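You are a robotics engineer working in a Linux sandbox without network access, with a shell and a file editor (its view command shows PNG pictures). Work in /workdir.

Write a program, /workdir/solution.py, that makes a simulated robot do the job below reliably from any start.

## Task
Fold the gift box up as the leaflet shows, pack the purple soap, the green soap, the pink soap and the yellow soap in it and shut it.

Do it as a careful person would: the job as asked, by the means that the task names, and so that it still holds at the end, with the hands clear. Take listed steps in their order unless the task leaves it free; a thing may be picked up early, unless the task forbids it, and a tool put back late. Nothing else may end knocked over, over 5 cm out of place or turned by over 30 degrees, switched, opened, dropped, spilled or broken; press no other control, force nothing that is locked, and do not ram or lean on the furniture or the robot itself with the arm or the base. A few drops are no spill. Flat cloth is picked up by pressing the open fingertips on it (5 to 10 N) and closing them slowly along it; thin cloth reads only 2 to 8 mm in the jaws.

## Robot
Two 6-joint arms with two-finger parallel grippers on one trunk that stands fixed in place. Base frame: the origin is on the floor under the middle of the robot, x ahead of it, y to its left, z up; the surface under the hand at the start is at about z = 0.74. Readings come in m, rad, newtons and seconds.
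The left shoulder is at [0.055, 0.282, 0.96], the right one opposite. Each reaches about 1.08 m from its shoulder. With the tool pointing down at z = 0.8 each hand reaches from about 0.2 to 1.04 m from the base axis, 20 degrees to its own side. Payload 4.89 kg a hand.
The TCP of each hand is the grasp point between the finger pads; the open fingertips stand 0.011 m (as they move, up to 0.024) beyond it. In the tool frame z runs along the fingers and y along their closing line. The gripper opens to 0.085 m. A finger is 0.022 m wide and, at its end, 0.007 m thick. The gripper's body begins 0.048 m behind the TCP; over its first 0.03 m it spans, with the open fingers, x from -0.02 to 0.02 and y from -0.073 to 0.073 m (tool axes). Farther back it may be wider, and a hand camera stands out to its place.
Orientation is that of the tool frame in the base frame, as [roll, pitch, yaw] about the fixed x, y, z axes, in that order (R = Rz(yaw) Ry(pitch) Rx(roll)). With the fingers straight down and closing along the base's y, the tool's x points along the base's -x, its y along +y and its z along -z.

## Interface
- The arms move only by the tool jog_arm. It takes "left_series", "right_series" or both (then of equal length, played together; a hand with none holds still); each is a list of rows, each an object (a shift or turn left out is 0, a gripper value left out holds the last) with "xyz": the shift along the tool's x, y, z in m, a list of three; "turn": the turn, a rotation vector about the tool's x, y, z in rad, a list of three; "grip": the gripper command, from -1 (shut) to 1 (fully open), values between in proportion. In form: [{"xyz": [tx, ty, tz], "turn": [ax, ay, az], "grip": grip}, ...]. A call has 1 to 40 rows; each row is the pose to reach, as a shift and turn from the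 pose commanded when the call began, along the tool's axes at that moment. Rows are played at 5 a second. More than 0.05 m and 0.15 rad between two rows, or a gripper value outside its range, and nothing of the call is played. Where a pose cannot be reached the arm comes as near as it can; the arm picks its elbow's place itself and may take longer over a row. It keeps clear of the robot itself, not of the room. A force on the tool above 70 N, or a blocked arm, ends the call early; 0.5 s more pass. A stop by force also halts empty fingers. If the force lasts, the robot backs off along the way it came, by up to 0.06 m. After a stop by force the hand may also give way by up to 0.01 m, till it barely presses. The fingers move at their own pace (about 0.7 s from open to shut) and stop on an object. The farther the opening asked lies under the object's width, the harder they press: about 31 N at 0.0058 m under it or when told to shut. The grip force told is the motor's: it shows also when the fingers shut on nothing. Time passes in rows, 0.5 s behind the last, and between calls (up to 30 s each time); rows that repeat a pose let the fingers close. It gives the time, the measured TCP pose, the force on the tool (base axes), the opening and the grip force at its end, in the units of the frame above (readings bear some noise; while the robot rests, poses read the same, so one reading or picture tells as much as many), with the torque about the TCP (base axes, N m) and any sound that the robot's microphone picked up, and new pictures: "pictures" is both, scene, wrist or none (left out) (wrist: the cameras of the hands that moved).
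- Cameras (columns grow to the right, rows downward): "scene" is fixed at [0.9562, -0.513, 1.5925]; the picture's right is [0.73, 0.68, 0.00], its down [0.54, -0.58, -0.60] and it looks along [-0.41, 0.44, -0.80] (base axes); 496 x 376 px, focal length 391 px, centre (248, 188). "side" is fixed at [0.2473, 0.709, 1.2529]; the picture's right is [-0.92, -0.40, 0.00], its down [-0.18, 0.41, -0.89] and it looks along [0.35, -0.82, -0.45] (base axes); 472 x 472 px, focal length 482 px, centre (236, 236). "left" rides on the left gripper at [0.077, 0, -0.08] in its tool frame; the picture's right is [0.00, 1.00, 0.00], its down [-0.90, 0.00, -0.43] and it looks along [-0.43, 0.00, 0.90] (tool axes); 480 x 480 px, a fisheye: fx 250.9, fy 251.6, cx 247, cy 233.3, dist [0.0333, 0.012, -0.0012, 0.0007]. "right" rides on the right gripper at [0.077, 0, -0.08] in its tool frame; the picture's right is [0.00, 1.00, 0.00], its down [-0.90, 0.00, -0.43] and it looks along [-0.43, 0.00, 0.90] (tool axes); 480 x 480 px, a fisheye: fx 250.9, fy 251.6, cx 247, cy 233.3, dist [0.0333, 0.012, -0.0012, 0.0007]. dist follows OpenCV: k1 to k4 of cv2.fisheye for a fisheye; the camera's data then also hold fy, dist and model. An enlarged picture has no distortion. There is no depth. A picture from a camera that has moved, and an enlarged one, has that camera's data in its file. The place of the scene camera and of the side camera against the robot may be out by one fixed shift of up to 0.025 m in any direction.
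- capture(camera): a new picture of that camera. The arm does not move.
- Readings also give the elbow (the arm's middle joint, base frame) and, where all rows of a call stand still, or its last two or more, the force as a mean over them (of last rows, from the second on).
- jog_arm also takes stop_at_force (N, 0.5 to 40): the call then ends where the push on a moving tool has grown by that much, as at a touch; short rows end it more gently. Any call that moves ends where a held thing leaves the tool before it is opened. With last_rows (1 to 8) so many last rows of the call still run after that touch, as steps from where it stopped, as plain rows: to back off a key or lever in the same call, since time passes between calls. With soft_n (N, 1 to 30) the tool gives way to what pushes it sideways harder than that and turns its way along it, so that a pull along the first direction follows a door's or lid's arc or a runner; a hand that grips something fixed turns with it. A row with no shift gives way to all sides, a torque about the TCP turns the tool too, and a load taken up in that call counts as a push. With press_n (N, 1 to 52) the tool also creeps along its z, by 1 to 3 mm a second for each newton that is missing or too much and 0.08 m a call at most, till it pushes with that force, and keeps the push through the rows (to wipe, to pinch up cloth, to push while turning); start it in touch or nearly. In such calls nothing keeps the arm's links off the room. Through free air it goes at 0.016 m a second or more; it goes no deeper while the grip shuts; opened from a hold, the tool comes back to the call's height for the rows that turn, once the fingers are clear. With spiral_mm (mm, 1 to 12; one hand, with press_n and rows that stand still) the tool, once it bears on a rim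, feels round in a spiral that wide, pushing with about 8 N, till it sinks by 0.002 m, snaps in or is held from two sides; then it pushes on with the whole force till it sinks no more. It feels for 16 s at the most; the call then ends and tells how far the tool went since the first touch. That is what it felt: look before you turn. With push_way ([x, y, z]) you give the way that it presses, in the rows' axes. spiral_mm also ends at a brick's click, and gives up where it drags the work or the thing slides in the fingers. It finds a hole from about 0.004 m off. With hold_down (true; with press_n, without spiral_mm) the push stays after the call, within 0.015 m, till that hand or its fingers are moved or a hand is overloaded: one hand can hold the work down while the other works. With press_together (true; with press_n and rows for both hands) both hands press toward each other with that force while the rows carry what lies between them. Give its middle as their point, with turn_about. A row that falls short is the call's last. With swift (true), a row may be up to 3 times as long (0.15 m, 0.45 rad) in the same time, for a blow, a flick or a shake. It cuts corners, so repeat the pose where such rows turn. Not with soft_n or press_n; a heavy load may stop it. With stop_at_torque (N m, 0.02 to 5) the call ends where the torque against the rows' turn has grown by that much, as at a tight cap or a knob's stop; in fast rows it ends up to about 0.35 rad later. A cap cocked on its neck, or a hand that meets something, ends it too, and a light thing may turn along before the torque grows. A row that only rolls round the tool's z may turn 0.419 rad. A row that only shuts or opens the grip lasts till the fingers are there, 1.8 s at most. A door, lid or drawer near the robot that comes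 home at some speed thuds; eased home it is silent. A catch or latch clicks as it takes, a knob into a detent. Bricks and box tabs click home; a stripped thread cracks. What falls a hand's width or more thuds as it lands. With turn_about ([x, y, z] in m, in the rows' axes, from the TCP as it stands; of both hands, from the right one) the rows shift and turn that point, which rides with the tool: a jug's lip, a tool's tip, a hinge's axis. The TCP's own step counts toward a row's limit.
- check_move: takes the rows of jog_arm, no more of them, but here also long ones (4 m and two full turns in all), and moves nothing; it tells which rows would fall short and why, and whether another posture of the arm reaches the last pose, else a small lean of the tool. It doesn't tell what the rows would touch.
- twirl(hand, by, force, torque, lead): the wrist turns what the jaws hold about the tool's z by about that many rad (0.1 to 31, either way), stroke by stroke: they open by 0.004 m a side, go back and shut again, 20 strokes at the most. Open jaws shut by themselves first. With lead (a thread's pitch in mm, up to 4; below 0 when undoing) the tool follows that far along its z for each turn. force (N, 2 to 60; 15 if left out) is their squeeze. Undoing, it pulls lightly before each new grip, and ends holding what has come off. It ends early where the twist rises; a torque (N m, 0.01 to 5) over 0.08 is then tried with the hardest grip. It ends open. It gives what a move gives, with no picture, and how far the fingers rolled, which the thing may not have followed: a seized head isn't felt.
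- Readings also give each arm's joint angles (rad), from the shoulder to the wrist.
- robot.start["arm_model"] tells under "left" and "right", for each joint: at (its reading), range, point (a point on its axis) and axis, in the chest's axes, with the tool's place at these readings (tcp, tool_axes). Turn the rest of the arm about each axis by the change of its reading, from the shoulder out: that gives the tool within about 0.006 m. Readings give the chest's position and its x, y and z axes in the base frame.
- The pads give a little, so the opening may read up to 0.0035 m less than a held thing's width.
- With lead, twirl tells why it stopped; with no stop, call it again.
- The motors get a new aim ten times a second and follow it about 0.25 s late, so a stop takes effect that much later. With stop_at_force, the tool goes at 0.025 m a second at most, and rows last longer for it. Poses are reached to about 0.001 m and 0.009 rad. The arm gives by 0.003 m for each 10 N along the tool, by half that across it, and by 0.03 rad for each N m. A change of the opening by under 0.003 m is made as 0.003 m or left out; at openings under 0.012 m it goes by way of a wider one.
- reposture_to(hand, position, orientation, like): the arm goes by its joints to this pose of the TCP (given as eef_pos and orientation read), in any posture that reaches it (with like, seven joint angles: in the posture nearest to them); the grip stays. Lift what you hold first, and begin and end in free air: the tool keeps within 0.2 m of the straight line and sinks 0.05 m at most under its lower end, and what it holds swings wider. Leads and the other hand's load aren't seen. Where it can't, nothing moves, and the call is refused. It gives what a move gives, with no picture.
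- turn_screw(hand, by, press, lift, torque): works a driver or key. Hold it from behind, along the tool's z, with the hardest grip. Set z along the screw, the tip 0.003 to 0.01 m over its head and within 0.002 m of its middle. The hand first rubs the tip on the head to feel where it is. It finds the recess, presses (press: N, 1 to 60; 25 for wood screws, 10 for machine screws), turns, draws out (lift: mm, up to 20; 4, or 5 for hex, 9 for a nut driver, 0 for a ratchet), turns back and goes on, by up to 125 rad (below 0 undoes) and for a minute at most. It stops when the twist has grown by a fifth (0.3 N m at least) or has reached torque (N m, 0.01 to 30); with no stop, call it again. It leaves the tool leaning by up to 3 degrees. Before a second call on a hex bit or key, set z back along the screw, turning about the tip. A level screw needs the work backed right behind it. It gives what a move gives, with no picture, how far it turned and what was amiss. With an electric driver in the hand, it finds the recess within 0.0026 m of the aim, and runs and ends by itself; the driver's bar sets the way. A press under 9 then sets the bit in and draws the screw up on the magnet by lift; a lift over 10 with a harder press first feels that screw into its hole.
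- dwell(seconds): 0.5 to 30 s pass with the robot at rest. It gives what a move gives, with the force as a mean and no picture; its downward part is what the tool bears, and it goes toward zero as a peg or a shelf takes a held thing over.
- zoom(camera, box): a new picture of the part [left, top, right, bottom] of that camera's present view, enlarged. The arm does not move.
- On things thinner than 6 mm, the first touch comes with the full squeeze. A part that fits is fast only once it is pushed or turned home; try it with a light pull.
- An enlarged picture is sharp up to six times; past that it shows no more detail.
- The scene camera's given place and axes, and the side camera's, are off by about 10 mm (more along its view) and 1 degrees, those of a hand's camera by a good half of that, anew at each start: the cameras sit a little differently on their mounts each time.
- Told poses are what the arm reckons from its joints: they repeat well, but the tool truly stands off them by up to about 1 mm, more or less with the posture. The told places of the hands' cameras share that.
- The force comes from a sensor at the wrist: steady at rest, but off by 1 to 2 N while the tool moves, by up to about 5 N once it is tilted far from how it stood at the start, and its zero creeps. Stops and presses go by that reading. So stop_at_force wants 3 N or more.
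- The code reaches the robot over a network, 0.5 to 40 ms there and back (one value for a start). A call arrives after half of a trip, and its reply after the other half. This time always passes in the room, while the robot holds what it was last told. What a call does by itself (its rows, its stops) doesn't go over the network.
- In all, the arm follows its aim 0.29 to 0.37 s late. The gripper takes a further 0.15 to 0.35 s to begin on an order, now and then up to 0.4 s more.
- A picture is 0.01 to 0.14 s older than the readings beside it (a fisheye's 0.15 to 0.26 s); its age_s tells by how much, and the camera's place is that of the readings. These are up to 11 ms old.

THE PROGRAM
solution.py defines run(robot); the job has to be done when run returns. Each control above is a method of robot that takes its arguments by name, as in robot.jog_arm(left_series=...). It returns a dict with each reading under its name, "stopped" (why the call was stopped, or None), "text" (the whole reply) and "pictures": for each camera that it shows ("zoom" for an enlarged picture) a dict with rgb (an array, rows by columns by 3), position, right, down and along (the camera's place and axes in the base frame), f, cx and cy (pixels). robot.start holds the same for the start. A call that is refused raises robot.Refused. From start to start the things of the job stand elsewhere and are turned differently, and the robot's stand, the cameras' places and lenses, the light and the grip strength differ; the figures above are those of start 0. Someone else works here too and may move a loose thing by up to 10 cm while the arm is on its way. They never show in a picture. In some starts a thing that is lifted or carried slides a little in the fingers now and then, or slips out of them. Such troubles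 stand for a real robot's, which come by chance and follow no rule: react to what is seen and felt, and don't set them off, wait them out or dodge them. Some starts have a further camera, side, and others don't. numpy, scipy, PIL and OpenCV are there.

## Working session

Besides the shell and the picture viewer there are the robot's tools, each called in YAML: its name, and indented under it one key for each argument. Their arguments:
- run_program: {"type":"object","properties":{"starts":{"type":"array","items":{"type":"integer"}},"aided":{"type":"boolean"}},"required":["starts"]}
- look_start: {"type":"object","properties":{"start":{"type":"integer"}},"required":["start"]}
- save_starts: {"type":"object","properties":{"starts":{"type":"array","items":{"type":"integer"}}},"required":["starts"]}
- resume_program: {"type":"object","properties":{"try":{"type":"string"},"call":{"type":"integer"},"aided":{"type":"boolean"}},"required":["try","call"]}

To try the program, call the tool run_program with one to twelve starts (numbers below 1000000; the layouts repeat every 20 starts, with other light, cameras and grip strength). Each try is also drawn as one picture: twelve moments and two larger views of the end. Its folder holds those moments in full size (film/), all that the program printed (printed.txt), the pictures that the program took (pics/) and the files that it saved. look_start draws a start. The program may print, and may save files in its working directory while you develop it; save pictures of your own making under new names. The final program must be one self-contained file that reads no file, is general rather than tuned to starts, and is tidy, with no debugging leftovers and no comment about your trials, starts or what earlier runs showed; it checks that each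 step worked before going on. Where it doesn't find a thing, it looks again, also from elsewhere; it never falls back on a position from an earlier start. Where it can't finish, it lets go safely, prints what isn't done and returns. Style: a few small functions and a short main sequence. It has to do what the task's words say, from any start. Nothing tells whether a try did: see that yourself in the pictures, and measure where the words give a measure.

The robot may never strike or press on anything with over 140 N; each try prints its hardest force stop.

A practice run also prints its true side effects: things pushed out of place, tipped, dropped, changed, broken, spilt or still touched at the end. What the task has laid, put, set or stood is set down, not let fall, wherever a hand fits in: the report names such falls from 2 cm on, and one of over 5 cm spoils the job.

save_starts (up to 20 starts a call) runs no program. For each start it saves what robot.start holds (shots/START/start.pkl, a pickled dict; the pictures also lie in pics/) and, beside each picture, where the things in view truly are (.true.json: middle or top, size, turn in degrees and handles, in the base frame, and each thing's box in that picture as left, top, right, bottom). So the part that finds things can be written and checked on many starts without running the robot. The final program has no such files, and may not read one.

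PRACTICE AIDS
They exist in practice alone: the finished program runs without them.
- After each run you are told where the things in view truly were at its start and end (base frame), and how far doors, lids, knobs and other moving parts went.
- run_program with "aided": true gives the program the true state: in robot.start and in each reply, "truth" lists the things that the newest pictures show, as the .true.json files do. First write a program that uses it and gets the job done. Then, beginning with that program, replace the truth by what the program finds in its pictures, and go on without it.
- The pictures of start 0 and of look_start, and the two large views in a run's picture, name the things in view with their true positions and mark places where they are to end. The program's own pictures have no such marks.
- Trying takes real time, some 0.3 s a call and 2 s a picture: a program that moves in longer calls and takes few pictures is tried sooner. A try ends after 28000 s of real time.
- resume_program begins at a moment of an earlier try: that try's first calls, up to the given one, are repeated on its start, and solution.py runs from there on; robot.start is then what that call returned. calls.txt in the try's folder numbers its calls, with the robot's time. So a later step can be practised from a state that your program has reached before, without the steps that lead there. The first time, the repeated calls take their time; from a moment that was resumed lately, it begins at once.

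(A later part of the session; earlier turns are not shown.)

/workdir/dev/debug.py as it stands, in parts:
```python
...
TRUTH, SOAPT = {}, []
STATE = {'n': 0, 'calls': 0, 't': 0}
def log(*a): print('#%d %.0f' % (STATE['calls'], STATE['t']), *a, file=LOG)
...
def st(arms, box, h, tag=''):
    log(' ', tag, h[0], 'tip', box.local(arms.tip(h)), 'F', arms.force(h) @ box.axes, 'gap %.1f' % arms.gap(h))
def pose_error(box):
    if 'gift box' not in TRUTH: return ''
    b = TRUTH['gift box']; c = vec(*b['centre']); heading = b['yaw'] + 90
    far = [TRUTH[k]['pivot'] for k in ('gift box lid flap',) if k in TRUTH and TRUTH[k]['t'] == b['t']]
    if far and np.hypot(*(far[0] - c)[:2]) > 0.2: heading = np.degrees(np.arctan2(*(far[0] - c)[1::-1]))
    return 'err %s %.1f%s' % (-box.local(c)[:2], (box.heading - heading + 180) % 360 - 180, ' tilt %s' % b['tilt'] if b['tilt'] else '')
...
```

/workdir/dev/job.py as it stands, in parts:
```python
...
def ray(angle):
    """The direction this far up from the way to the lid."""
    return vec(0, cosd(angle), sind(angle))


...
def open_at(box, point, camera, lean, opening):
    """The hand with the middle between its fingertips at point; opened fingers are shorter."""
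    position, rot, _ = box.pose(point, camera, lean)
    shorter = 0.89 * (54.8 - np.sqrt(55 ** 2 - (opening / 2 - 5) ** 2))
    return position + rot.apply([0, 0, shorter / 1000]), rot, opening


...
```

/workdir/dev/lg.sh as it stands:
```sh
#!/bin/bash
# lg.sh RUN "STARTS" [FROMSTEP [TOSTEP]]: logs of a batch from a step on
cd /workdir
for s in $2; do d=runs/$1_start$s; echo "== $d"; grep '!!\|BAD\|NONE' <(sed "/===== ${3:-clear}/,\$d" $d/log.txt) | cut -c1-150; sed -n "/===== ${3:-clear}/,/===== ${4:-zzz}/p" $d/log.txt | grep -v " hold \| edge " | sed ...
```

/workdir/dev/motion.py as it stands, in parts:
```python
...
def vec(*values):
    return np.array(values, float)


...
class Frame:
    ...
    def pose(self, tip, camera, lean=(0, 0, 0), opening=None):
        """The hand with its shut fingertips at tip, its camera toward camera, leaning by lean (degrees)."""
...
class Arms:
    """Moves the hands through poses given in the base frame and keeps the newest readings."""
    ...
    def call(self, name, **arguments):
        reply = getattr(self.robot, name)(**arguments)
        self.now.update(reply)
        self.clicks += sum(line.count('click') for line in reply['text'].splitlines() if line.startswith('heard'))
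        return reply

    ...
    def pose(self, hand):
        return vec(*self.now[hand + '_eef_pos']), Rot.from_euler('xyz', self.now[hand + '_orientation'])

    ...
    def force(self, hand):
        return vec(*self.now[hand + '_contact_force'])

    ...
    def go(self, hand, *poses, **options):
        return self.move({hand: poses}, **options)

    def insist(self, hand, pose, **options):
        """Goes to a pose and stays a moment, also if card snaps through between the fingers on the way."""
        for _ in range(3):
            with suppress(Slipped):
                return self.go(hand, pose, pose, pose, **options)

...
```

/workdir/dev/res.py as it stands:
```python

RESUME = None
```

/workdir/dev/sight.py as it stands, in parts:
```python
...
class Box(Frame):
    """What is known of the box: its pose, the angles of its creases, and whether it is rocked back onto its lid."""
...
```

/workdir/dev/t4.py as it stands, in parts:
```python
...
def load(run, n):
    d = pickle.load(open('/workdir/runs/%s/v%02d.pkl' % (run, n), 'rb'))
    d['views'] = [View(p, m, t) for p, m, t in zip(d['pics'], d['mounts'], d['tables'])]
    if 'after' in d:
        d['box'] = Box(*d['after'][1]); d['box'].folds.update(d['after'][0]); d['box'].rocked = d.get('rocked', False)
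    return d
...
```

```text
truly, at the start (base frame, m): gift box middle [0.587, 0.145, 0.741], turned -173.0 degrees; soap middle [0.678, 0.51, 0.75], turned 18.0 degrees; gift box inside top [0.588, 0.144, 0.742], turned -173.0 degrees; soap middle [0.743, 0.437, 0.75], turned -8.0 degrees; soap middle [0.568, -0.213, 0.751], turned -34.0 degrees; soap middle [0.662, -0.225, 0.75], turned 87.0 degrees; gift box lid middle [0.611, -0.061, 0.741], turned to -0.0 degrees (shut 90.0, open 0.0); gift box left lid wing middle [0.714, -0.053, 0.741], turned to 0.0 degrees (shut 90.0, open 0.0); gift box lid flap middle [0.623, -0.158, 0.741], turned to -0.0 degrees (shut 90.0, open 0.0); gift box inner wall middle [0.569, 0.306, 0.741], turned to -0.0 degrees (shut 90.0, open 0.0); gift box back wall middle [0.6, 0.04, 0.741], turned to -0.0 degrees (shut 90.0, open 0.0); gift box wall top middle [0.572, 0.279, 0.741], turned to -0.0 degrees (shut 90.0, open 0.0); gift box right lid wing middle [0.51, -0.076, 0.741], turned to 0.0 degrees (shut 90.0, open 0.0); gift box left front ear middle [0.686, 0.264, 0.741], turned to -0.0 degrees (shut 90.0, open 0.0); gift box left back ear middle [0.711, 0.054, 0.741], turned to 0.0 degrees (shut 90.0, open 0.0); gift box front wall middle [0.575, 0.25, 0.741], turned to -0.0 degrees (shut 90.0, open 0.0)
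truly, at the end (base frame, m): gift box middle [0.646, 0.02, 0.741], turned -178.0 degrees; soap middle [0.613, 0.05, 0.752], turned -88.0 degrees; gift box inside top [0.646, 0.018, 0.742], turned -178.0 degrees; soap middle [0.675, 0.053, 0.752], turned -88.0 degrees; soap middle [0.615, -0.016, 0.752], turned 92.0 degrees; soap middle [0.676, -0.014, 0.752], turned 92.0 degrees; gift box back wall middle [0.649, -0.061, 0.767], turned to 87.7 degrees (shut 90.0, open 0.0); gift box lid middle [0.647, 0.014, 0.793], turned to 92.0 degrees (shut 90.0, open 0.0); gift box right back ear middle [0.59, -0.059, 0.767], turned to 89.5 degrees (shut 90.0, open 0.0); gift box left back ear middle [0.707, -0.056, 0.767], turned to 89.5 degrees (shut 90.0, open 0.0); gift box right lid wing middle [0.564, 0.015, 0.773], turned to 91.0 degrees (shut 90.0, open 0.0); gift box left lid wing middle [0.728, 0.02, 0.773], turned to 93.7 degrees (shut 90.0, open 0.0); gift box right side middle [0.56, 0.017, 0.767], turned to 89.2 degrees (shut 90.0, open 0.0); gift box left side middle [0.733, 0.022, 0.767], turned to 89.2 degrees (shut 90.0, open 0.0); gift box wall top middle [0.644, 0.097, 0.793], turned to 87.2 degrees (shut 90.0, open 0.0); gift box front wall middle [0.644, 0.099, 0.767], turned to 89.5 degrees (shut 90.0, open 0.0)
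truly, parts that move: gift box lid turns from 90 (shut) to 0 (open) degrees: -0 at the start, -0 to 92 on the way, 92 at the end; gift box left lid wing turns from 90 (shut) to 0 (open) degrees: 0 at the start, 0 to 157.9 on the way, 93.7 at the end; gift box lid flap turns from 90 (shut) to 0 (open) degrees: -0 at the start, -0 to 103.7 on the way, 87.8 at the end; gift box inner wall turns from 90 (shut) to 0 (open) degrees: -0 at the start, -0 to 127.5 on the way, 92 at the end; gift box back wall turns from 90 (shut) to 0 (open) degrees: -0 at the start, -1.2 to 90.5 on the way, 87.7 at the end; gift box wall top turns from 90 (shut) to 0 (open) degrees: -0 at the start, -0.4 to 88.7 on the way, 87.2 at the end; gift box right lid wing turns from 90 (shut) to 0 (open) degrees: 0 at the start, 0 to 153.3 on the way, 91 at the end; gift box left front ear turns from 90 (shut) to 0 (open) degrees: -0 at the start, -8.9 to 148.8 on the way, 89.6 at the end

start 19: the program ran to its end; ended at 867 s after 464 calls; force stops 0; side effects: none; picture: runs/040_start19/film.png
truly, at the start (base frame, m): gift box middle [0.615, 0.002, 0.741], turned -150.0 degrees; soap middle [0.709, 0.503, 0.75], turned 69.0 degrees; gift box inside top [0.615, 0.001, 0.742], turned -150.0 degrees; soap middle [0.607, 0.427, 0.75], turned 17.0 degrees; soap middle [0.598, -0.282, 0.751], turned 38.0 degrees; soap middle [0.703, -0.265, 0.752], turned -70.0 degrees; gift box right back ear middle [0.57, -0.144, 0.741], turned to 0.0 degrees (shut 90.0, open 0.0); gift box right lid wing middle [0.63, -0.232, 0.741], turned to -0.0 degrees (shut 90.0, open 0.0); gift box right side middle [0.517, -0.053, 0.741], turned to 0.0 degrees (shut 90.0, open 0.0); gift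 box back wall middle [0.667, -0.09, 0.741], turned to -0.0 degrees (shut 90.0, open 0.0); gift box lid middle [0.717, -0.178, 0.741], turned to -0.0 degrees (shut 90.0, open 0.0); gift box left front ear middle [0.659, 0.15, 0.741], turned to -0.0 degrees (shut 90.0, open 0.0); gift box right front ear middle [0.465, 0.04, 0.741], turned to 0.0 degrees (shut 90.0, open 0.0); gift box lid flap middle [0.766, -0.263, 0.741], turned to 0.0 degrees (shut 90.0, open 0.0); gift box inner wall middle [0.535, 0.143, 0.741], turned to -0.0 degrees (shut 90.0, open 0.0); gift box wall top middle [0.549, 0.119, 0.741], turned to -0.0 degrees (shut 90.0, open 0.0)
truly, at the end (base frame, m): gift box middle [0.54, 0.03, 0.741], turned -177.0 degrees; soap middle [0.507, 0.06, 0.752], turned -88.0 degrees; gift box inside top [0.54, 0.029, 0.742], turned -177.0 degrees; soap middle [0.57, 0.065, 0.752], turned -87.0 degrees; soap middle [0.511, -0.004, 0.752], turned 92.0 degrees; soap middle [0.572, -0.001, 0.752], turned 92.0 degrees; gift box back wall middle [0.544, -0.051, 0.767], turned to 87.7 degrees (shut 90.0, open 0.0); gift box lid middle [0.54, 0.024, 0.793], turned to 92.0 degrees (shut 90.0, open 0.0); gift box right back ear middle [0.485, -0.05, 0.767], turned to 89.5 degrees (shut 90.0, open 0.0); gift box left back ear middle [0.602, -0.045, 0.767], turned to 89.5 degrees (shut 90.0, open 0.0); gift box right lid wing middle [0.459, 0.024, 0.773], turned to 92.6 degrees (shut 90.0, open 0.0); gift box left lid wing middle [0.621, 0.032, 0.773], turned to 93.0 degrees (shut 90.0, open 0.0); gift box right side middle [0.454, 0.026, 0.767], turned to 89.2 degrees (shut 90.0, open 0.0); gift box left side middle [0.626, 0.034, 0.767], turned to 89.2 degrees (shut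 90.0, open 0.0); gift box wall top middle [0.536, 0.108, 0.793], turned to 87.8 degrees (shut 90.0, open 0.0); gift box front wall middle [0.536, 0.11, 0.767], turned to 89.5 degrees (shut 90.0, open 0.0)
truly, parts that move: gift box right back ear turns from 90 (shut) to 0 (open) degrees: 0 at the start, -9.7 to 151.5 on the way, 89.5 at the end; gift box right lid wing turns from 90 (shut) to 0 (open) degrees: -0 at the start, -0 to 155.8 on the way, 92.6 at the end; gift box right side turns from 90 (shut) to 0 (open) degrees: 0 at the start, 0 to 142.4 on the way, 89.2 at the end; gift box back wall turns from 90 (shut) to 0 (open) degrees: -0 at the start, -1.7 to 90.5 on the way, 87.7 at the end; gift box lid turns from 90 (shut) to 0 (open) degrees: -0 at the start, -0 to 92 on the way, 92 at the end; gift box left front ear turns from 90 (shut) to 0 (open) degrees: -0 at the start, -8.1 to 152.8 on the way, 89.6 at the end; gift box right front ear turns from 90 (shut) to 0 (open) degrees: 0 at the start, -9.7 to 150.9 on the way, 89.6 at the end; gift box lid flap turns from 90 (shut) to 0 (open) degrees: 0 at the start, 0 to 105.3 on the way, 87.8 at the end
```

```bash
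cd /workdir && cp dev/job.py dev/job_040.py && cp dev/sight.py dev/sight_040.py; for s in 7 10 11 12 13 14 15 16 17 18 19; do echo "== $s"; grep -h 'TROUBLE\|BAD\|NONE\|FAILED\|DONE\|CAUGHT' runs/040_start$s/log.txt | cut -c1-130 | head -12; done
```

```text
== 7
#498 920 DONE
== 10
#485 884 DONE
== 11
#446 809 v52 BAD n178 m1.05 x482 (654 24 -90.1) err [0.3 2.1] -0.1  | BW=29 FW=90 IW=92 LBE=88 LFE=90 LLW=93 LS=89 lid=5 flap=52? 
#484 866 v59 BAD n168 m1.07 x430 (654 25 -90.1) err [-0.4  1.1] -0.1  | BW=29 FW=90 IW=92 LBE=88 LFE=90 LLW=93 LS=89 lid=5 flap=52
#524 949 DONE
== 12
#461 875 DONE
== 13
#377 701 v39 green NONE r4.1
#380 703 v40 green NONE r6.5
#388 710 v41 green NONE r7.4
#391 712 v42 green NONE r10.4
#399 719 v43 green NONE r5.3
#402 721 v44 green NONE r4.8
#410 729 v45 green NONE r8.5
#413 731 v46 green NONE r11.2
#421 739 v47 green NONE r5.4
#424 741 v48 green NONE r5.9
#432 749 v49 green NONE r8.0
#435 751 v50 green NONE r11.1
== 14
#453 868 DONE
== 15
#240 434 TROUBLE the inner wall does not roll in
#259 465 TROUBLE the inner wall does not roll in
#278 497 TROUBLE the inner wall does not roll in
#296 530 TROUBLE the inner wall does not roll in
#303 540 FAILED fold front: the inner wall does not roll in
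== 16
#442 819 DONE
== 17
#435 833 DONE
== 18
#448 854 DONE
== 19
#401 748 v45 BAD n148 m0.87 x295 (539 28 -87.2) err [-0.1  0.4] -0.2  | BW=30 FW=90 IW=91 LBE=87 LFE=90 LLW=94 LS=89 lid=4 flap=52
#424 785 v49 BAD n168 m0.88 x291 (539 27 -87.1) err [0.2 1.2] -0.1  | BW=30 FW=90 IW=91 LBE=87 LFE=90 LLW=94 LS=89 lid=4 flap=52? 
#464 867 DONE
```

```bash
cd /workdir && dev/lg.sh 040 "15" fold_front | head -70
```

```text
== runs/040_start15
#203 354 ===== fold_front
#210 368 v23 ok n212 m0.28 x64 (547 31 -86.7) err [-0.5 0.9] 0.3 front=1 inner=-1 |
#219 386 v24 ok n204 m0.29 x49 (547 31 -86.6) err [-0.9 0.7] 0.4 inner=19 | IW=22
#221 394 over 120 l tip [-10.4 -134.1 28.5] F [-1.8 -1. 1.7] 0.0
#226 403 v25 ok n161 m0.38 x44 (547 31 -86.5) err [-0.1 0.5] 0.5 inner=56 | IW=55
#228 408 pinch l tip [0.7 -149.4 27.8] F [-2.5 -3.3 -0.2] 2.1
#229 413 raised l tip [0.1 -86.1 79.7] F [1.5 -2.4 2.6] 2.1
#234 419 v26 ok n171 m0.29 x70 (547 30 -86.6) err [-0.1 1.8] 0.4 front=32 inner=55 | FW=33 IW=55
#238 432 !! stopped in row 4 (left hand): the held thing left the tool; the commanded pose is now the measured one
#240 434 TROUBLE the inner wall does not roll in
#243 434 shot trouble FW=91 IW=98 LFE=99 RFE=100 WT=7 tilt 0
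#247 440 !! stopped in row 3 (right hand): the held thing left the tool; the commanded pose is now the measured one
#255 454 v27 ok n119 m0.32 x56 (548 29 -86.4) err [0.1 4.1] 0.6 front=47 inner=19 | FW=50 IW=56
#259 465 TROUBLE the inner wall does not roll in
#262 465 shot trouble FW=94 IW=85 LFE=123 RFE=123 WT=7 tilt 0
#266 472 !! stopped in row 3 (right hand): the held thing left the tool; the commanded pose is now the measured one
#274 485 v28 ok n107 m0.47 x57 (548 28 -86.4) err [0.8 5.8] -0.4 front=47 inner=22 | FW=52 IW=56
#278 497 TROUBLE the inner wall does not roll in
#281 497 shot trouble FW=98 IW=75 LFE=126 LS=79 RFE=126 RS=79 WT=5 tilt 0
#285 507 !! stopped in row 3 (right hand): the held thing left the tool; the commanded pose is now the measured one
#293 520 v29 ok n96 m0.64 x189 (545 30 -85.4) err [5.1 5. ] 0.6 front=47 inner=42 | FW=54 IW=56 LS=79 RS=79
#296 530 TROUBLE the inner wall does not roll in
#299 530 shot trouble FW=92 IW=70 LFE=98 LS=80 RFE=98 RS=80 WT=6 tilt 0
#303 540 !! stopped in row 3 (right hand): the held thing left the tool; the commanded pose is now the measured one
#303 540 FAILED fold front: the inner wall does not roll in
```

```bash
cd /workdir && sed -n 225,245p runs/040_start15/calls.txt | cut -c1-250; ls runs/040_start15 runs/040_start15/pics | head -90 | tr '\n' ' '; echo; for s in 7 10 11 12 13 14 16 17 18 19; do echo "== $s"; sed -n '/===== fold_front/,/===== raise_back/p' runs/040_start$s/log.txt | grep -v ' hold \| edge \|over 120' | sed -E 's/  */ /g' | cut -c1-125 | sed -n '5,20p'; done | head -120
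```

```text
225 403.0 s dwell
226 403.0 s capture
227 406.9 s jog_arm
228 408.5 s jog_arm
229 412.9 s jog_arm
230 414.3 s jog_arm
231 415.4 s jog_arm
232 418.4 s jog_arm
233 419.4 s dwell
234 419.4 s capture
235 423.4 s jog_arm
236 428.2 s jog_arm
237 430.0 s jog_arm
238 431.5 s jog_arm
239 432.7 s jog_arm
240 433.8 s jog_arm
241 433.8 s capture
242 433.9 s capture
243 433.9 s capture
244 435.9 s jog_arm
245 437.6 s jog_arm
runs/040_start15: calls.txt clear_work_place.pkl film film.png fold_ears.pkl fold_front.pkl fold_sides.pkl log.txt pics printed.txt s240_scene.png s241_left.png s242_right.png s259_scene.png s260_left.png s261_right.png s278_scene.png s279_left.png s280_right.png s296_scene.png s297_left.png s298_right.png solution.py square_up.pkl v00.pkl v01.pkl v02.pkl v03.pkl v04.pkl v05.pkl v06.pkl v07.pkl v08.pkl v09.pkl v10.pkl v11.pkl v12.pkl v13.pkl v14.pkl v15.pkl v16.pkl v17.pkl v18.pkl v19.pkl v20.pkl v21.pkl v22.pkl v23.pkl v24.pkl v25.pkl v26.pkl v27.pkl v28.pkl v29.pkl  runs/040_start15/pics: 000_left.json 000_left.png 000_right.json 000_right.png 000_scene.json 000_scene.png 000_side.json 000_side.png 006_left.json 006_left.png 007_right.json 007_right.png 011_left.json 011_left.png 012_right.json 012_right.png 015_left.json 015_left.png 016_right.json 016_right.png 022_left.json 022_left.png 023_right.json 023_right.png 027_left.json 027_left.png 028_right.json 028_right.png 034_left.json 034_left.png 038_left.json 038_left.png 052_left.json 
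== 7
#226 412 pinch l tip [ -0.3 -147.6 27. ] F [-1.6 1.8 -1.3] gap 2.2
#227 417 raised l tip [ -0.2 -85.8 79.4] F [-1.2 -2.4 0.2] gap 2.2
#232 424 v26 ok n181 m0.36 x31 (694 33 -90.8) err [-0.6 -1.5] 0.2 front=33 inner=55 | FW=32 IW=54 LBE=89 LFE=89 LS=84 RBE=88 
#239 441 !! stopped in row 1 (left hand): the held thing left the tool; the commanded pose is now the measured one
#244 450 pinch l tip [ 35.3 -78. 24.3] F [-0.9 -0.3 -0.4] gap 6.1
#246 454 press 28 r tip [-51. -77.3 56.2] F [ 5.8 4. 28.2] gap 0.0
#251 461 pinch l tip [ 36.7 -76.5 25.9] F [ 0.5 -0.4 3.3] gap 6.5
#253 464 press 30 r tip [-50.4 -75. 54.9] F [ 3.4 1.6 29.2] gap 0.0
#254 466 !! heard: click, click
#264 481 v27 ok n181 m0.33 x113 (693 33 -90.7) err [-0.8 0.3] -0.1 front=89 | FW=90 IW=92 LBE=89 LFE=90 LS=89 RBE=88 RFE=90? 
#264 481 ===== raise_back_wall
== 10
#238 420 pinch l tip [ 0.2 -148.6 27.7] F [-0.7 2.2 0.3] gap 2.0
#239 424 raised l tip [ -0.4 -86.9 79.7] F [-1.3 -2.8 3.8] gap 2.0
#244 431 v28 ok n176 m0.30 x614 (686 31 -88.8) err [-0.1 -2.8] 0.2 front=31 inner=54 | FW=30 IW=53 LBE=89 LFE=89 LS=84 RBE=89
#251 447 !! stopped in row 2 (left hand): the held thing left the tool; the commanded pose is now the measured one
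#252 449 !! stopped in row 3 (left hand): the held thing left the tool; the commanded pose is now the measured one
#257 457 pinch l tip [ 35. -78.5 24.7] F [0. 0. 0.7] gap 6.0
#259 461 press 28 r tip [-50.7 -77.6 55.7] F [ 5.4 3.4 28. ] gap 0.0
#264 467 pinch l tip [ 35.9 -76.4 25.3] F [ 2.7 -2.3 3.2] gap 6.4
#266 471 press 30 r tip [-50.9 -75.7 54.2] F [ 3.5 2.2 29.5] gap 0.0
#267 472 !! heard: click, click
#277 486 v29 ok n180 m0.34 x137 (685 30 -88.7) err [ 0.1 -0.5] -0.1 front=89 | FW=90 IW=92 LBE=88 LFE=90 LS=89 RBE=88 RFE=90?
#277 486 ===== raise_back_wall
== 11
#230 418 pinch l tip [ -0.4 -148.1 27.9] F [-2.1 -4.8 0.4] gap 2.1
#231 423 raised l tip [ -0.3 -85.4 79.6] F [-1.1 -2.8 2.3] gap 2.1
#236 429 v25 ok n184 m0.33 x48 (652 30 -90.7) err [-0.5 0.5] 0.3 front=34 inner=57 | FW=32 IW=53 LBE=89 LFE=90 LS=84 RBE=88 R
#243 449 !! stopped in row 3 (left hand): the held thing left the tool; the commanded pose is now the measured one
#248 458 pinch l tip [ 34.7 -77.2 25.3] F [ 0.5 -1.2 0.7] gap 5.9
#250 462 press 28 r tip [-50.6 -77.5 56.2] F [ 5.5 2.4 28.5] gap 0.0
#255 469 pinch l tip [ 36.7 -76.7 24.8] F [-0.4 -2.4 0.5] gap 6.3
#257 472 press 30 r tip [-50.6 -76.7 54.8] F [ 4.1 1.4 28.7] gap 0.0
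#258 474 !! heard: click, click
#268 487 v26 ok n189 m0.35 x103 (651 26 -90.2) err [0.1 1.6] 0.2 front=89 | FW=90 IW=92 LBE=88 LFE=90 LS=89 RBE=87 RFE=90? RS
#268 487 ===== raise_back_wall
== 12
#213 397 pinch l tip [ 0.4 -148.8 27.6] F [ 2.7 0. -0.4] gap 2.0
#214 402 raised l tip [ 0.1 -86. 79.8] F [ 1.6 -3.2 -0.1] gap 2.0
#219 408 v23 ok n159 m0.27 x35 (646 31 -90.4) err [-1. -1.8] -0.4 front=33 inner=54 | FW=31 IW=54 LBE=88 LFE=88 LS=85 RBE=88 
#226 425 !! stopped in row 2 (left hand): the held thing left the tool; the commanded pose is now the measured one
#231 433 pinch l tip [ 34.7 -77.7 24.2] F [-0.1 0.1 -1.3] gap 5.9
#233 437 press 28 r tip [-50. -77.6 56.5] F [ 5.6 4.2 29.2] gap 0.0
#238 444 pinch l tip [ 36.9 -76.6 25.7] F [ 1.7 -0.7 1.1] gap 6.2
#240 448 press 30 r tip [-50.8 -76.2 55.2] F [ 4.7 3.1 29. ] gap 0.0
#241 450 !! heard: click, click
#251 464 v24 ok n171 m0.34 x31 (646 30 -89.6) err [-0.2 0. ] 0.2 front=89 | FW=90 IW=91 LBE=88 LFE=90? LS=89 RBE=88 RFE=90 RS
#251 464 ===== raise_back_wall
== 13
#224 406 pinch r tip [ 0.5 -146.7 27.5] F [-0.9 1.2 -1.9] gap 2.0
#225 410 raised r tip [ 0.2 -86. 79.3] F [ 1. -4.3 1. ] gap 2.0
#230 417 v23 ok n161 m0.29 x35 (497 -30 92.0) err [ 0. -1.4] 0.0 front=32 inner=54 | FW=32 IW=53 LBE=87 LFE=89 LS=85 RBE=88 R
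#237 433 !! stopped in row 2 (right hand): the held thing left the tool; the commanded pose is now the measured one
#238 435 !! stopped in row 3 (right hand): the held thing left the tool; the commanded pose is now the measured one
#243 443 pinch r tip [ 35.6 -77.2 24.3] F [ 0.8 0.1 -0.8] gap 5.9
#245 447 press 28 l tip [-51. -77.7 55.2] F [ 5. 3.5 27.8] gap 0.0
#248 452 !! heard: click, click
#256 462 v24 ok n177 m0.31 x126 (496 -28 91.4) err [0.8 1. ] -0.2 front=89 | FW=90 IW=90 LBE=87 LFE=90 LS=89 RBE=88 RFE=90? R
#256 462 ===== raise_back_wall
== 14
#193 369 pinch l tip [ 0.5 -148. 27.8] F [ 0.9 -2. 1. ] gap 2.1
#194 373 raised l tip [ 0.2 -85.2 79.6] F [ 2.6 -3.2 0.1] gap 2.1
#199 380 v20 ok n176 m0.40 x106 (580 34 -86.7) err [ 0.5 -0.6] 0.3 front=34 inner=57 | FW=33 IW=55 LBE=87 LFE=87 LS=85 RBE=89
#206 400 !! stopped in row 3 (left hand): the held thing left the tool; the commanded pose is now the measured one
#211 408 pinch l tip [ 34. -76.9 24.6] F [ 0.6 -0.2 0.2] gap 6.1
#213 412 press 28 r tip [-50.4 -77.6 56.1] F [ 5.2 3.1 28.8] gap 0.0
#218 418 pinch l tip [ 37.5 -77.4 26. ] F [ 1.3 -0.9 1.6] gap 6.5
#220 422 press 30 r tip [-50.6 -76.8 55. ] F [ 7.3 2.2 29.4] gap 0.0
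#222 425 !! heard: click, click
#231 438 v21 ok n188 m0.37 x66 (579 30 -85.6) err [2.8 0.4] 0.4 front=89 | FW=90 IW=92 LBE=87 LFE=90? LS=89 RBE=89 RFE=90 RS=
#231 438 ===== raise_back_wall
== 16
#193 357 pinch r tip [ -0.1 -148. 26.8] F [0.7 4.3 0. ] gap 1.9
#194 361 raised r tip [ -0.3 -85.9 79.7] F [-1.9 -4.2 1.6] gap 1.9
#199 368 v20 ok n102 m0.45 x63 (642 -29 90.9) err [ 1.1 -1.5] 0.9 front=32 inner=54 | FW=32 IW=53 LBE=89 LFE=88 LS=84 RBE=87 
#210 392 pinch r tip [ 34.5 -80.7 22. ] F [-0.3 0.6 -0.1] gap 6.0
#212 396 press 28 l tip [-50.1 -77.6 55.4] F [ 6.7 4.5 27.7] gap 0.0
#217 402 pinch r tip [ 35.8 -76.9 28. ] F [-0.4 -2.1 -0.2] gap 6.7
#219 405 press 30 l tip [-50.9 -75.4 54.1] F [ 6. 3. 29.1] gap 0.0
#220 407 !! heard: click, click
#230 420 v21 ok n154 m0.45 x66 (642 -30 89.9) err [ 1.7 -0.2] -0.1 front=88 | FW=90 IW=90 LBE=89 LFE=90 LS=89 RBE=86 RFE=90? 
#230 420 ===== raise_back_wall
== 17
#182 350 pinch l tip [ -0.2 -148.6 27.7] F [-0.6 -3.5 -0.7] gap 1.9
#183 354 raised l tip [ -0.3 -86. 80.1] F [-0.6 -2.2 1.6] gap 1.9
#188 361 v19 ok n226 m0.19 x80 (692 31 -89.1) err [-0.5 1.3] -0.1 front=32 inner=56 | FW=32 IW=54 LBE=89 LFE=89 LS=85 RBE=88 
#192 373 !! stopped in row 4 (left hand): the held thing left the tool; the commanded pose is now the measured one
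#197 380 !! stopped in row 3 (left hand): the held thing left the tool; the commanded pose is now the measured one
#201 387 pinch l tip [ 35.1 -77.1 25. ] F [-0.6 1.2 -0.6] gap 6.1
#203 392 press 28 r tip [-50.1 -77.2 55.8] F [ 6.3 2.1 27.9] gap 0.0
#208 398 pinch l tip [ 36.1 -77. 24.9] F [ 1.6 -0.6 -0.9] gap 6.4
#210 402 press 30 r tip [-50.1 -76.5 54.7] F [ 4. 3. 28.5] gap 0.0
#211 403 !! heard: click, click
#221 419 v20 ok n192 m0.35 x166 (690 29 -88.8) err [0.5 0.4] 0.2 front=89 | FW=90 IW=92 LBE=88 LFE=90 LS=89 RBE=88 RFE=90? RS
#221 419 ===== raise_back_wall
== 18
#204 382 pinch l tip [ -0.4 -149. 27.5] F [-0.6 -1.9 -2.9] gap 2.2
#205 386 raised l tip [ 0. -86.6 80. ] F [-2.3 -1.9 2.5] gap 2.2
#210 393 v22 ok n156 m0.31 x23 (643 20 -88.5) err [1.1 0.6] 0.5 front=32 inner=54 | FW=32 IW=55 LBE=86 LFE=87 LS=85 RBE=89 RF
#217 411 !! stopped in row 3 (left hand): the held thing left the tool; the commanded pose is now the measured one
#222 420 pinch l tip [ 35.4 -77.4 25.1] F [ 0.3 0.3 -2.1] gap 6.1
#224 424 press 28 r tip [-50.4 -77.4 55.3] F [ 6.1 3.4 26.5] gap 0.0
#229 430 pinch l tip [ 36.3 -76.5 25.2] F [ 1.7 -1.3 -2.6] gap 6.5
#231 434 press 30 r tip [-50.3 -75.6 54.2] F [ 5. 1.7 29.2] gap 0.0
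#232 435 !! heard: click, click
#242 449 v23 ok n183 m0.37 x87 (642 20 -88.2) err [2. 0.3] 0.2 front=89 | FW=90 IW=92 LBE=86 LFE=90? LS=89 RBE=88 RFE=90 RS=8
#242 449 ===== raise_back_wall
== 19
#211 388 pinch l tip [ 0.5 -148.6 26.8] F [ 0.4 -3. -0.4] gap 2.0
#212 393 raised l tip [ -0.3 -86. 79.3] F [ 1.5 -1.4 1. ] gap 2.0
#217 400 v23 ok n225 m0.17 x40 (539 32 -87.6) err [-1. 0.1] 0.4 front=33 inner=55 | FW=33 IW=54 LBE=88 LFE=89 LS=85 RBE=88 RF
#224 417 !! stopped in row 3 (left hand): the held thing left the tool; the commanded pose is now the measured one
#229 426 pinch l tip [ 34.4 -78.1 25.9] F [0.7 0.1 0.9] gap 5.9
#231 430 press 28 r tip [-51.1 -77.8 55.8] F [ 6.2 3.5 27.7] gap 0.0
#236 437 pinch l tip [ 37.4 -76.1 23.9] F [ 3.7 -3.1 2.8] gap 6.5
#238 440 press 30 r tip [-50.1 -75.3 54.6] F [ 5. 2.3 31.7] gap 0.0
#239 442 !! heard: click, click
#249 457 v24 ok n186 m0.36 x107 (537 31 -87.4) err [ 0.3 -0.1] 0.2 front=89 | FW=90 IW=91 LBE=88 LFE=90 LS=89 RBE=88 RFE=90? 
#249 457 ===== raise_back_wall
```

```bash
cd /workdir && python3 -c "
import cv2,numpy as np
d='runs/040_start15/'
import glob
fs=sorted(glob.glob(d+'s24*.png'));print(fs)
im=[cv2.imread(f) for f in fs]
im=[cv2.resize(i,(int(i.shape[1]*560/i.shape[0]),560)) for i in im]
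cv2.imwrite('dev/t.png',np.hstack(im))"
```

```text
['runs/040_start15/s240_scene.png', 'runs/040_start15/s241_left.png', 'runs/040_start15/s242_right.png']
```

View /workdir/dev/t.png

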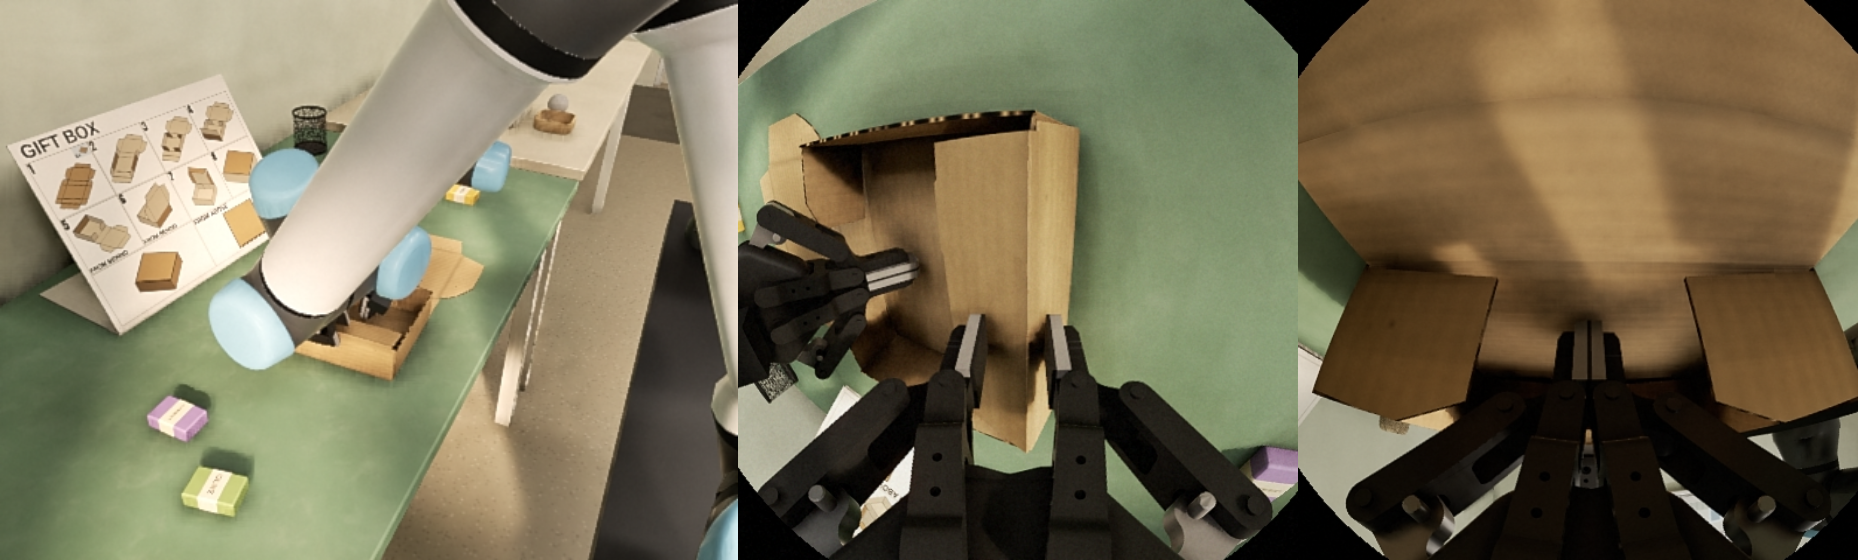

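```bash
cd /workdir && grep -n 'v2[2-6] ' runs/040_start15/log.txt | cut -c1-170; dev/lg.sh 040 13 pack | head -24; cat dev/t8.py dev/t9.py dev/off.py dev/build.sh
cat > dev/e19.py <<'E'


def run(robot):
    arms = Arms(robot)
    STATE['t'] = arms.now['t']
    mounts, arms.table_hues, arms.clicks, folds, pose, home, soaps, STATE['calls'] = pickle.loads(RESUME[1])
    for h in mounts: arms.mounts[h][:] = mounts[h]
    box = Box(*POSE); box.folds.update(folds)
    def astride(v, z, tilt, opening):
        return open_at(box, vec(0, v, z) + ray(tilt) * opening / 2, U, -V * tilt, opening)
    arms.go(box.front, astride(-195, 120, 38, 40), astride(-195, 38, 38, 40))
    st(arms, box, box.front, 'free')
    arms.insist(box.front, astride(-100, 38, 38, 40), step=8)
    for v in (-95, -90, -87, -85, -84, -83, -82, -81, -80, -79, -78, -77, -80, -83, -86):
        arms.insist(box.front, astride(v, 35, 38, 40), step=8)
        arms.call('capture', camera=box.front)
        log(v, arms.force(box.front) @ box.axes, arms.force(box.back) @ box.axes, ' '.join('%s=%.1f' % (k[9:], t['now']) for k, t in sorted(TRUTH.items()) if 'now' in t and abs(t['now']) > 1), pose_error(box))
E
python3 - <<'P'
import pickle
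d=pickle.load(open('/workdir/runs/040_start15/v26.pkl','rb'))
print(d['after'])
open('/workdir/dev/pose.py','w').write('\nPOSE = %r\n' % (tuple(float(x) for x in d['after'][1]),))
P
dev/mk.sh 040_start15 fold_front && cd dev && ./build.sh motion.py sight.py job.py debug.py res.py pose.py e19.py
```

```text
41:#203 354 v22 ok n188 m0.35 x351 (545 29 -86.9) err [-0.3  1.8] -0.1 (side,-1)=86 (side,1)=85 (ear,1,1)=87 (ear,-1,1)=93 (ear,-1,-1)=94 (ear,1,-1)=95 | LBE=89 LFE=89 LS
44:#210 368 v23 ok n212 m0.28 x64 (547 31 -86.7) err [-0.5  0.9] 0.3 front=1 inner=-1 | LBE=89 LFE=89 LS=84 RBE=88 RFE=89 RS=85
46:#219 386 v24 ok n204 m0.29 x49 (547 31 -86.6) err [-0.9  0.7] 0.4 inner=19 | IW=22 LBE=89 LFE=89 LS=84 RBE=88 RFE=89 RS=85
48:#226 403 v25 ok n161 m0.38 x44 (547 31 -86.5) err [-0.1  0.5] 0.5 inner=56 | IW=55 LBE=89 LFE=89 LS=84 RBE=88 RFE=89 RS=85
51:#234 419 v26 ok n171 m0.29 x70 (547 30 -86.6) err [-0.1  1.8] 0.4 front=32 inner=55 | FW=33 IW=55 LBE=89 LFE=89 LS=84 RBE=88 RFE=89 RS=85
== runs/040_start13
#237 433       !! stopped in row 2 (right hand): the held thing left the tool; the commanded pose is now the measured one
#238 435       !! stopped in row 3 (right hand): the held thing left the tool; the commanded pose is now the measured one
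#248 452       !! heard: click, click
#350 656 ===== pack
#357 667 v36 purple (518 468) w42 r0.9 err [-1.5 0.4] -1 z10 tilt 0
#365 682 v37 ok n133 m0.62 x36 (498 -24 91.2) err [-0.2 1.4] 0.2 | BW=30  LLW=94 lid=3 flap=51? RLW=92
#371 690 v38 purple (469 -58) w42 r0.5 err [0.6 0.7] 0 z12 tilt 0
#371 690 packed purple True [30.4 -34.1 0. ] BW=30  LLW=94? lid=3? flap=51? RLW=92?
#377 701 v39 green NONE r4.1
#380 703 v40 green NONE r6.5
#383 705 packed green False [-97.1 159.6 0. ] BW=30  LLW=94 lid=3 flap=51 RLW=92
#388 710 v41 green NONE r7.4
#391 712 v42 green NONE r10.4
#394 715 packed green False [-211. 245.3 0. ] BW=30  LLW=94 lid=3 flap=51 RLW=92
#399 719 v43 green NONE r5.3
#402 721 v44 green NONE r4.8
#405 724 packed green False [-97.1 159.6 0. ] BW=30  LLW=94 lid=3 flap=51 RLW=92
#410 729 v45 green NONE r8.5
#413 731 v46 green NONE r11.2
#416 734 packed green False [-211. 245.3 0. ] BW=30  LLW=94 lid=3 flap=51 RLW=92
#421 739 v47 green NONE r5.4
#424 741 v48 green NONE r5.9
#427 744 packed green False [-97.1 159.6 0. ] BW=30  LLW=94 lid=3 flap=51 RLW=92
from t4 import *
ims = []
for a in sys.argv[1:]:
    run, n = a.split(':'); d = load(run, int(n)); v = d['views'][0]
    im = v.picture['rgb'][..., ::-1].copy(); m = im.copy(); m[v.masks[d['colour']] > 0] = (255, 0, 255)
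    ims.append(np.vstack([im[:330], m[:330]])); print(a, fit_soap(v, d['colour']), STAT.get('soap'))
cv2.imwrite('t.png', np.hstack(ims))
from t4 import *
import glob, re
bad = 0; errs = []
for f in sorted(glob.glob('/workdir/runs/039_start*/v*.pkl')):
    d = pickle.load(open(f, 'rb'))
    if 'colour' not in d: continue
    s = fit_soap(View(d['pics'][0], d['mounts'][0], d['tables'][0]), d['colour'])
    if s is None: print('NONE', f, STAT.get('soap')); continue
    t = min(d['truth'], key=lambda t: np.hypot(*(s[0][:2] - t['centre'][:2])))
    errs.append((np.hypot(*(s[0][:2] - t['centre'][:2])) * 1000, abs((np.degrees(np.arctan2(s[1][1], s[1][0])) - t['yaw'] + 90) % 180 - 90), STAT['soap'], s[2]))
errs = np.array(errs); print(len(errs), errs.mean(0), errs.max(0), errs.min(0))
import pickle, sys, time
def load_parts(*names):
    src = ''.join(open('/workdir/dev/%s.py' % n).read() for n in names)
    g = {}; exec(compile(src, 'parts', 'exec'), g); return g
import numpy as np
REF = {'gift box': (0,0), 'gift box lid': (0, 207.65), 'gift box lid flap': (0, 305.5), 'gift box inner wall': (0, -162.4), 'gift box wall top': (0, -134), 'gift box front wall': (0, -105.55), 'gift box back wall': (0, 105.6)}
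PIV = {'gift box lid': 131.7, 'gift box lid flap': 283.6, 'gift box inner wall': -136.4, 'gift box wall top': -131.6, 'gift box front wall': -79.5, 'gift box back wall': 79.5}
def true_pose(truths):
    T = {t['name']: t for t in truths}
    P = [(0, T['gift box']['centre'][:2])] + [(v, T[k]['pivot'][:2]) for k, v in PIV.items() if k in T] + [(REF[k][1], T[k]['centre'][:2]) for k in ('gift box lid', 'gift box lid flap', 'gift box wall top', 'gift box front wall', 'gift box back wall') if k in T]
    v = np.array([p[0] for p in P]) / 1000; X = np.array([p[1] for p in P])
    d = ((v - v.mean()) @ (X - X.mean(0))); d /= np.linalg.norm(d)
    o = X.mean(0) - v.mean() * d
    return o[0], o[1], np.degrees(np.arctan2(d[1], d[0]))
STARTS = (0, 1, 2, 4, 6, 7, 13, 15, 16, 18)
def data(s): return pickle.load(open('/workdir/runs/031_start%d/data.pkl' % s, 'rb'))
#!/bin/bash
cd /workdir/dev; cat "$@" > ../solution.py; python3 -m py_compile ../solution.py
({'floor': 0.0, 'front': np.float64(32.09689630810283), 'top': 0.0, 'inner': np.float64(55.3194654291395), 'back': 0.0, 'lid': 0.0, 'flap': 0.0, ('wing', -1): 0.0, ('side', -1): np.float64(86.09806643069982), ('ear', -1, -1): np.float64(93.88963231377522), ('ear', -1, 1): np.float64(93.15133964336722), ('wing', 1): 0.0, ('side', 1): np.float64(85.35080987066344), ('ear', 1, -1): np.float64(94.69923230924213), ('ear', 1, 1): np.float64(87.08527923958125)}, (np.float64(0.547188694872679), np.float64(0.0301964902471057), np.float64(-86.64776489637697)))
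resume 040_start15 call 203
```

resume_program:
  try: "040_start15"
  call: 234
  aided: true

```text
start 15: the program ran to its end; ended at 445 s after 32 calls; force stops 0; side effects: gift box is still touched; gift box inner is still touched; picture: runs/041_start15/film.png
truly, at the start (base frame, m): gift box middle [0.595, 0.001, 0.741], turned -167.0 degrees; soap middle [0.778, 0.054, 0.75], turned 93.0 degrees; gift box inside top [0.595, -0.001, 0.742], turned -167.0 degrees; soap middle [0.55, 0.369, 0.75], turned 12.0 degrees; soap middle [0.658, -0.311, 0.752], turned -37.0 degrees; soap middle [0.581, -0.393, 0.75], turned -172.0 degrees; gift box wall top middle [0.565, 0.131, 0.741], turned to -0.0 degrees (shut 90.0, open 0.0); gift box inner wall middle [0.559, 0.159, 0.741], turned to -0.0 degrees (shut 90.0, open 0.0); gift box front wall middle [0.572, 0.104, 0.741], turned to -0.0 degrees (shut 90.0, open 0.0); gift box right lid wing middle [0.541, -0.228, 0.741], turned to 0.0 degrees (shut 90.0, open 0.0); gift box lid middle [0.641, -0.202, 0.741], turned to -0.0 degrees (shut 90.0, open 0.0); gift box lid flap middle [0.662, -0.297, 0.741], turned to -0.0 degrees (shut 90.0, open 0.0); gift box right front ear middle [0.462, 0.08, 0.741], turned to -0.0 degrees (shut 90.0, open 0.0); gift box left front ear middle [0.68, 0.129, 0.741], turned to -0.0 degrees (shut 90.0, open 0.0); gift box back wall middle [0.618, -0.102, 0.741], turned to -0.0 degrees (shut 90.0, open 0.0); gift box right back ear middle [0.509, -0.126, 0.741], turned to 0.0 degrees (shut 90.0, open 0.0)
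truly, at the end (base frame, m): gift box middle [0.547, 0.032, 0.741], turned -177.0 degrees; soap middle [0.662, 0.302, 0.75], turned -180.0 degrees; gift box inside top [0.547, 0.031, 0.742], turned -177.0 degrees; soap middle [0.55, 0.369, 0.75], turned 12.0 degrees; soap middle [0.662, -0.462, 0.75], turned 0.0 degrees; soap middle [0.562, -0.474, 0.75], turned -180.0 degrees; gift box wall top middle [0.542, 0.112, 0.795], turned to 4.6 degrees (shut 90.0, open 0.0); gift box inner wall middle [0.544, 0.087, 0.8], turned to 80.1 degrees (shut 90.0, open 0.0); gift box front wall middle [0.542, 0.112, 0.767], turned to 89.3 degrees (shut 90.0, open 0.0); gift box back wall middle [0.553, -0.073, 0.741], turned to 0.0 degrees (shut 90.0, open 0.0); gift box left front ear middle [0.607, 0.104, 0.772], turned to 107.7 degrees (shut 90.0, open 0.0); gift box left back ear middle [0.616, -0.042, 0.772], turned to 88.9 degrees (shut 90.0, open 0.0); gift box right front ear middle [0.479, 0.097, 0.772], turned to 107.2 degrees (shut 90.0, open 0.0); gift box right back ear middle [0.488, -0.049, 0.772], turned to 88.1 degrees (shut 90.0, open 0.0); gift box left side middle [0.638, 0.038, 0.767], turned to 78.2 degrees (shut 90.0, open 0.0); gift box right side middle [0.456, 0.027, 0.767], turned to 78.3 degrees (shut 90.0, open 0.0)
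truly, parts that move: gift box wall top turns from 90 (shut) to 0 (open) degrees: -0 at the start, -0.6 to 12.2 on the way, 4.6 at the end; gift box inner wall turns from 90 (shut) to 0 (open) degrees: -0 at the start, -0 to 102.9 on the way, 80.1 at the end; gift box front wall turns from 90 (shut) to 0 (open) degrees: -0 at the start, -0 to 97.5 on the way, 89.3 at the end; gift box right lid wing turns from 90 (shut) to 0 (open) degrees: 0 at the start, 0 to 0.1 on the way, 0.1 at the end; gift box lid turns from 90 (shut) to 0 (open) degrees: -0 at the start, -0 to -0 on the way, -0 at the end; gift box lid flap turns from 90 (shut) to 0 (open) degrees: -0 at the start, -0 to -0 on the way, 0 at the end; gift box right front ear turns from 90 (shut) to 0 (open) degrees: -0 at the start, -8.8 to 152.3 on the way, 107.2 at the end; gift box left front ear turns from 90 (shut) to 0 (open) degrees: -0 at the start, -5 to 153.2 on the way, 107.7 at the end
```

```bash
cd /workdir; cut -c1-330 runs/041_start15/log.txt | sed 's/back wall=[0-9.-]* //; s/left back ear=[0-9.]* //; s/right back ear=[0-9.]* //'; cd dev && python3 t8.py 040_start13:39 040_start13:40 040_start13:41 040_start13:42
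```

```text
#204 423   free l tip [   0.7 -178.2   48.7] F [-1.9  0.3 -1. ] gap 40.1
#207 428 -95 [-2.6 -0.3  0.5] [ 1.5  1.7 24.9] front wall=76.9 inner wall=89.7 left front ear=89.4 left side=83.9 right front ear=88.9 right side=85.3 wall top=6.9 err [-0.1  1.8] 0.4
#209 429 -90 [-2.2 -0.3  0.3] [ 1.5  1.7 24.9] front wall=79.6 inner wall=88.7 left front ear=89.4 left side=83.9 right front ear=88.9 right side=85.3 wall top=6.8 err [-0.1  1.8] 0.4
#211 430 -87 [-2.  -0.6 -0.1] [ 1.5  1.9 25.1] front wall=81.1 inner wall=87.7 left front ear=89.4 left side=83.9 right front ear=88.9 right side=85.3 wall top=6.7 err [-0.1  1.8] 0.4
#213 431 -85 [-3.  -0.3  1. ] [ 1.1  1.7 24.9] front wall=84.2 inner wall=86.0 left front ear=89.4 left side=83.9 right front ear=88.9 right side=85.3 wall top=6.0 err [-0.1  1.8] 0.4
#215 432 -84 [-0.8 -0.5 -0.4] [ 1.2  1.6 25. ] front wall=86.6 inner wall=84.0 left front ear=89.4 left side=83.9 right front ear=89.2 right side=85.3 wall top=5.9 err [-0.1  1.8] 0.4
#217 434 -83 [-2.8 -0.8  0.7] [ 1.2  2.  25.1] front wall=87.5 inner wall=82.6 left front ear=89.4 left side=83.9 right front ear=89.3 right side=85.3 wall top=5.6 err [-0.1  1.8] 0.4
#219 435 -82 [-1.5 -1.  -0.6] [ 1.6  2.  25.1] front wall=88.3 inner wall=82.4 left front ear=89.4 left side=83.9 right front ear=89.4 right side=85.3 wall top=5.6 err [-0.1  1.8] 0.4
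#221 436 -81 [-1.6 -2.5  1. ] [ 1.5  1.8 24.8] front wall=90.7 inner wall=79.1 left front ear=93.2 left side=83.8 right front ear=94.3 right side=85.2 wall top=5.0 err [-0.1  1.8] 0.4
#223 438 -80 [-1.7 -3.2  0.6] [ 1.2  1.8 24.8] front wall=91.4 inner wall=78.4 left front ear=100.2 left side=83.8 right front ear=103.7 right side=85.1 wall top=5.0 err [-0.1  1.8] 0.4
#225 439 -79 [-2.3 -5.2  2.6] [ 1.2  2.  24.9] front wall=92.0 inner wall=78.5 left front ear=107.2 left side=83.7 right front ear=112.9 right side=85.1 wall top=5.0 err [-0.1  1.8] 0.4
#227 440 -78 [-1.7 -3.1  2.4] [ 1.5  1.9 24.9] front wall=96.6 inner wall=74.2 left front ear=123.5 left side=79.3 right front ear=124.1 right side=79.5 wall top=4.2 err [-0.1  1.8] 0.4
#229 441 -77 [-2.2 -2.7  1.3] [ 1.4  1.5 24.8] front wall=97.5 inner wall=74.0 left front ear=124.8 left side=78.4 right front ear=125.4 right side=78.7 wall top=4.2 err [-0.1  1.8] 0.4
#231 442 -80 [-1.1  0.8  2.2] [ 0.9  1.5 24.7] front wall=95.6 inner wall=75.8 left front ear=119.3 left side=78.2 right front ear=118.9 right side=78.3 wall top=4.3 err [-0.1  1.8] 0.4
#233 444 -83 [-1.7  0.9  1.7] [ 1.2  1.9 24.7] front wall=90.5 inner wall=79.1 left front ear=109.0 left side=78.2 right front ear=108.6 right side=78.3 wall top=4.5 err [-0.1  1.8] 0.4
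#235 445 -86 [-1.   1.9  3.4] [ 1.4  1.8 24.4] front wall=89.3 inner wall=80.1 left front ear=107.7 left side=78.2 right front ear=107.2 right side=78.3 wall top=4.6 err [-0.1  1.8] 0.4
040_start13:39 None 4.099229836073612
040_start13:40 None 6.459248350827209
040_start13:41 None 7.3518456302590325
040_start13:42 None 10.41127609247583
```

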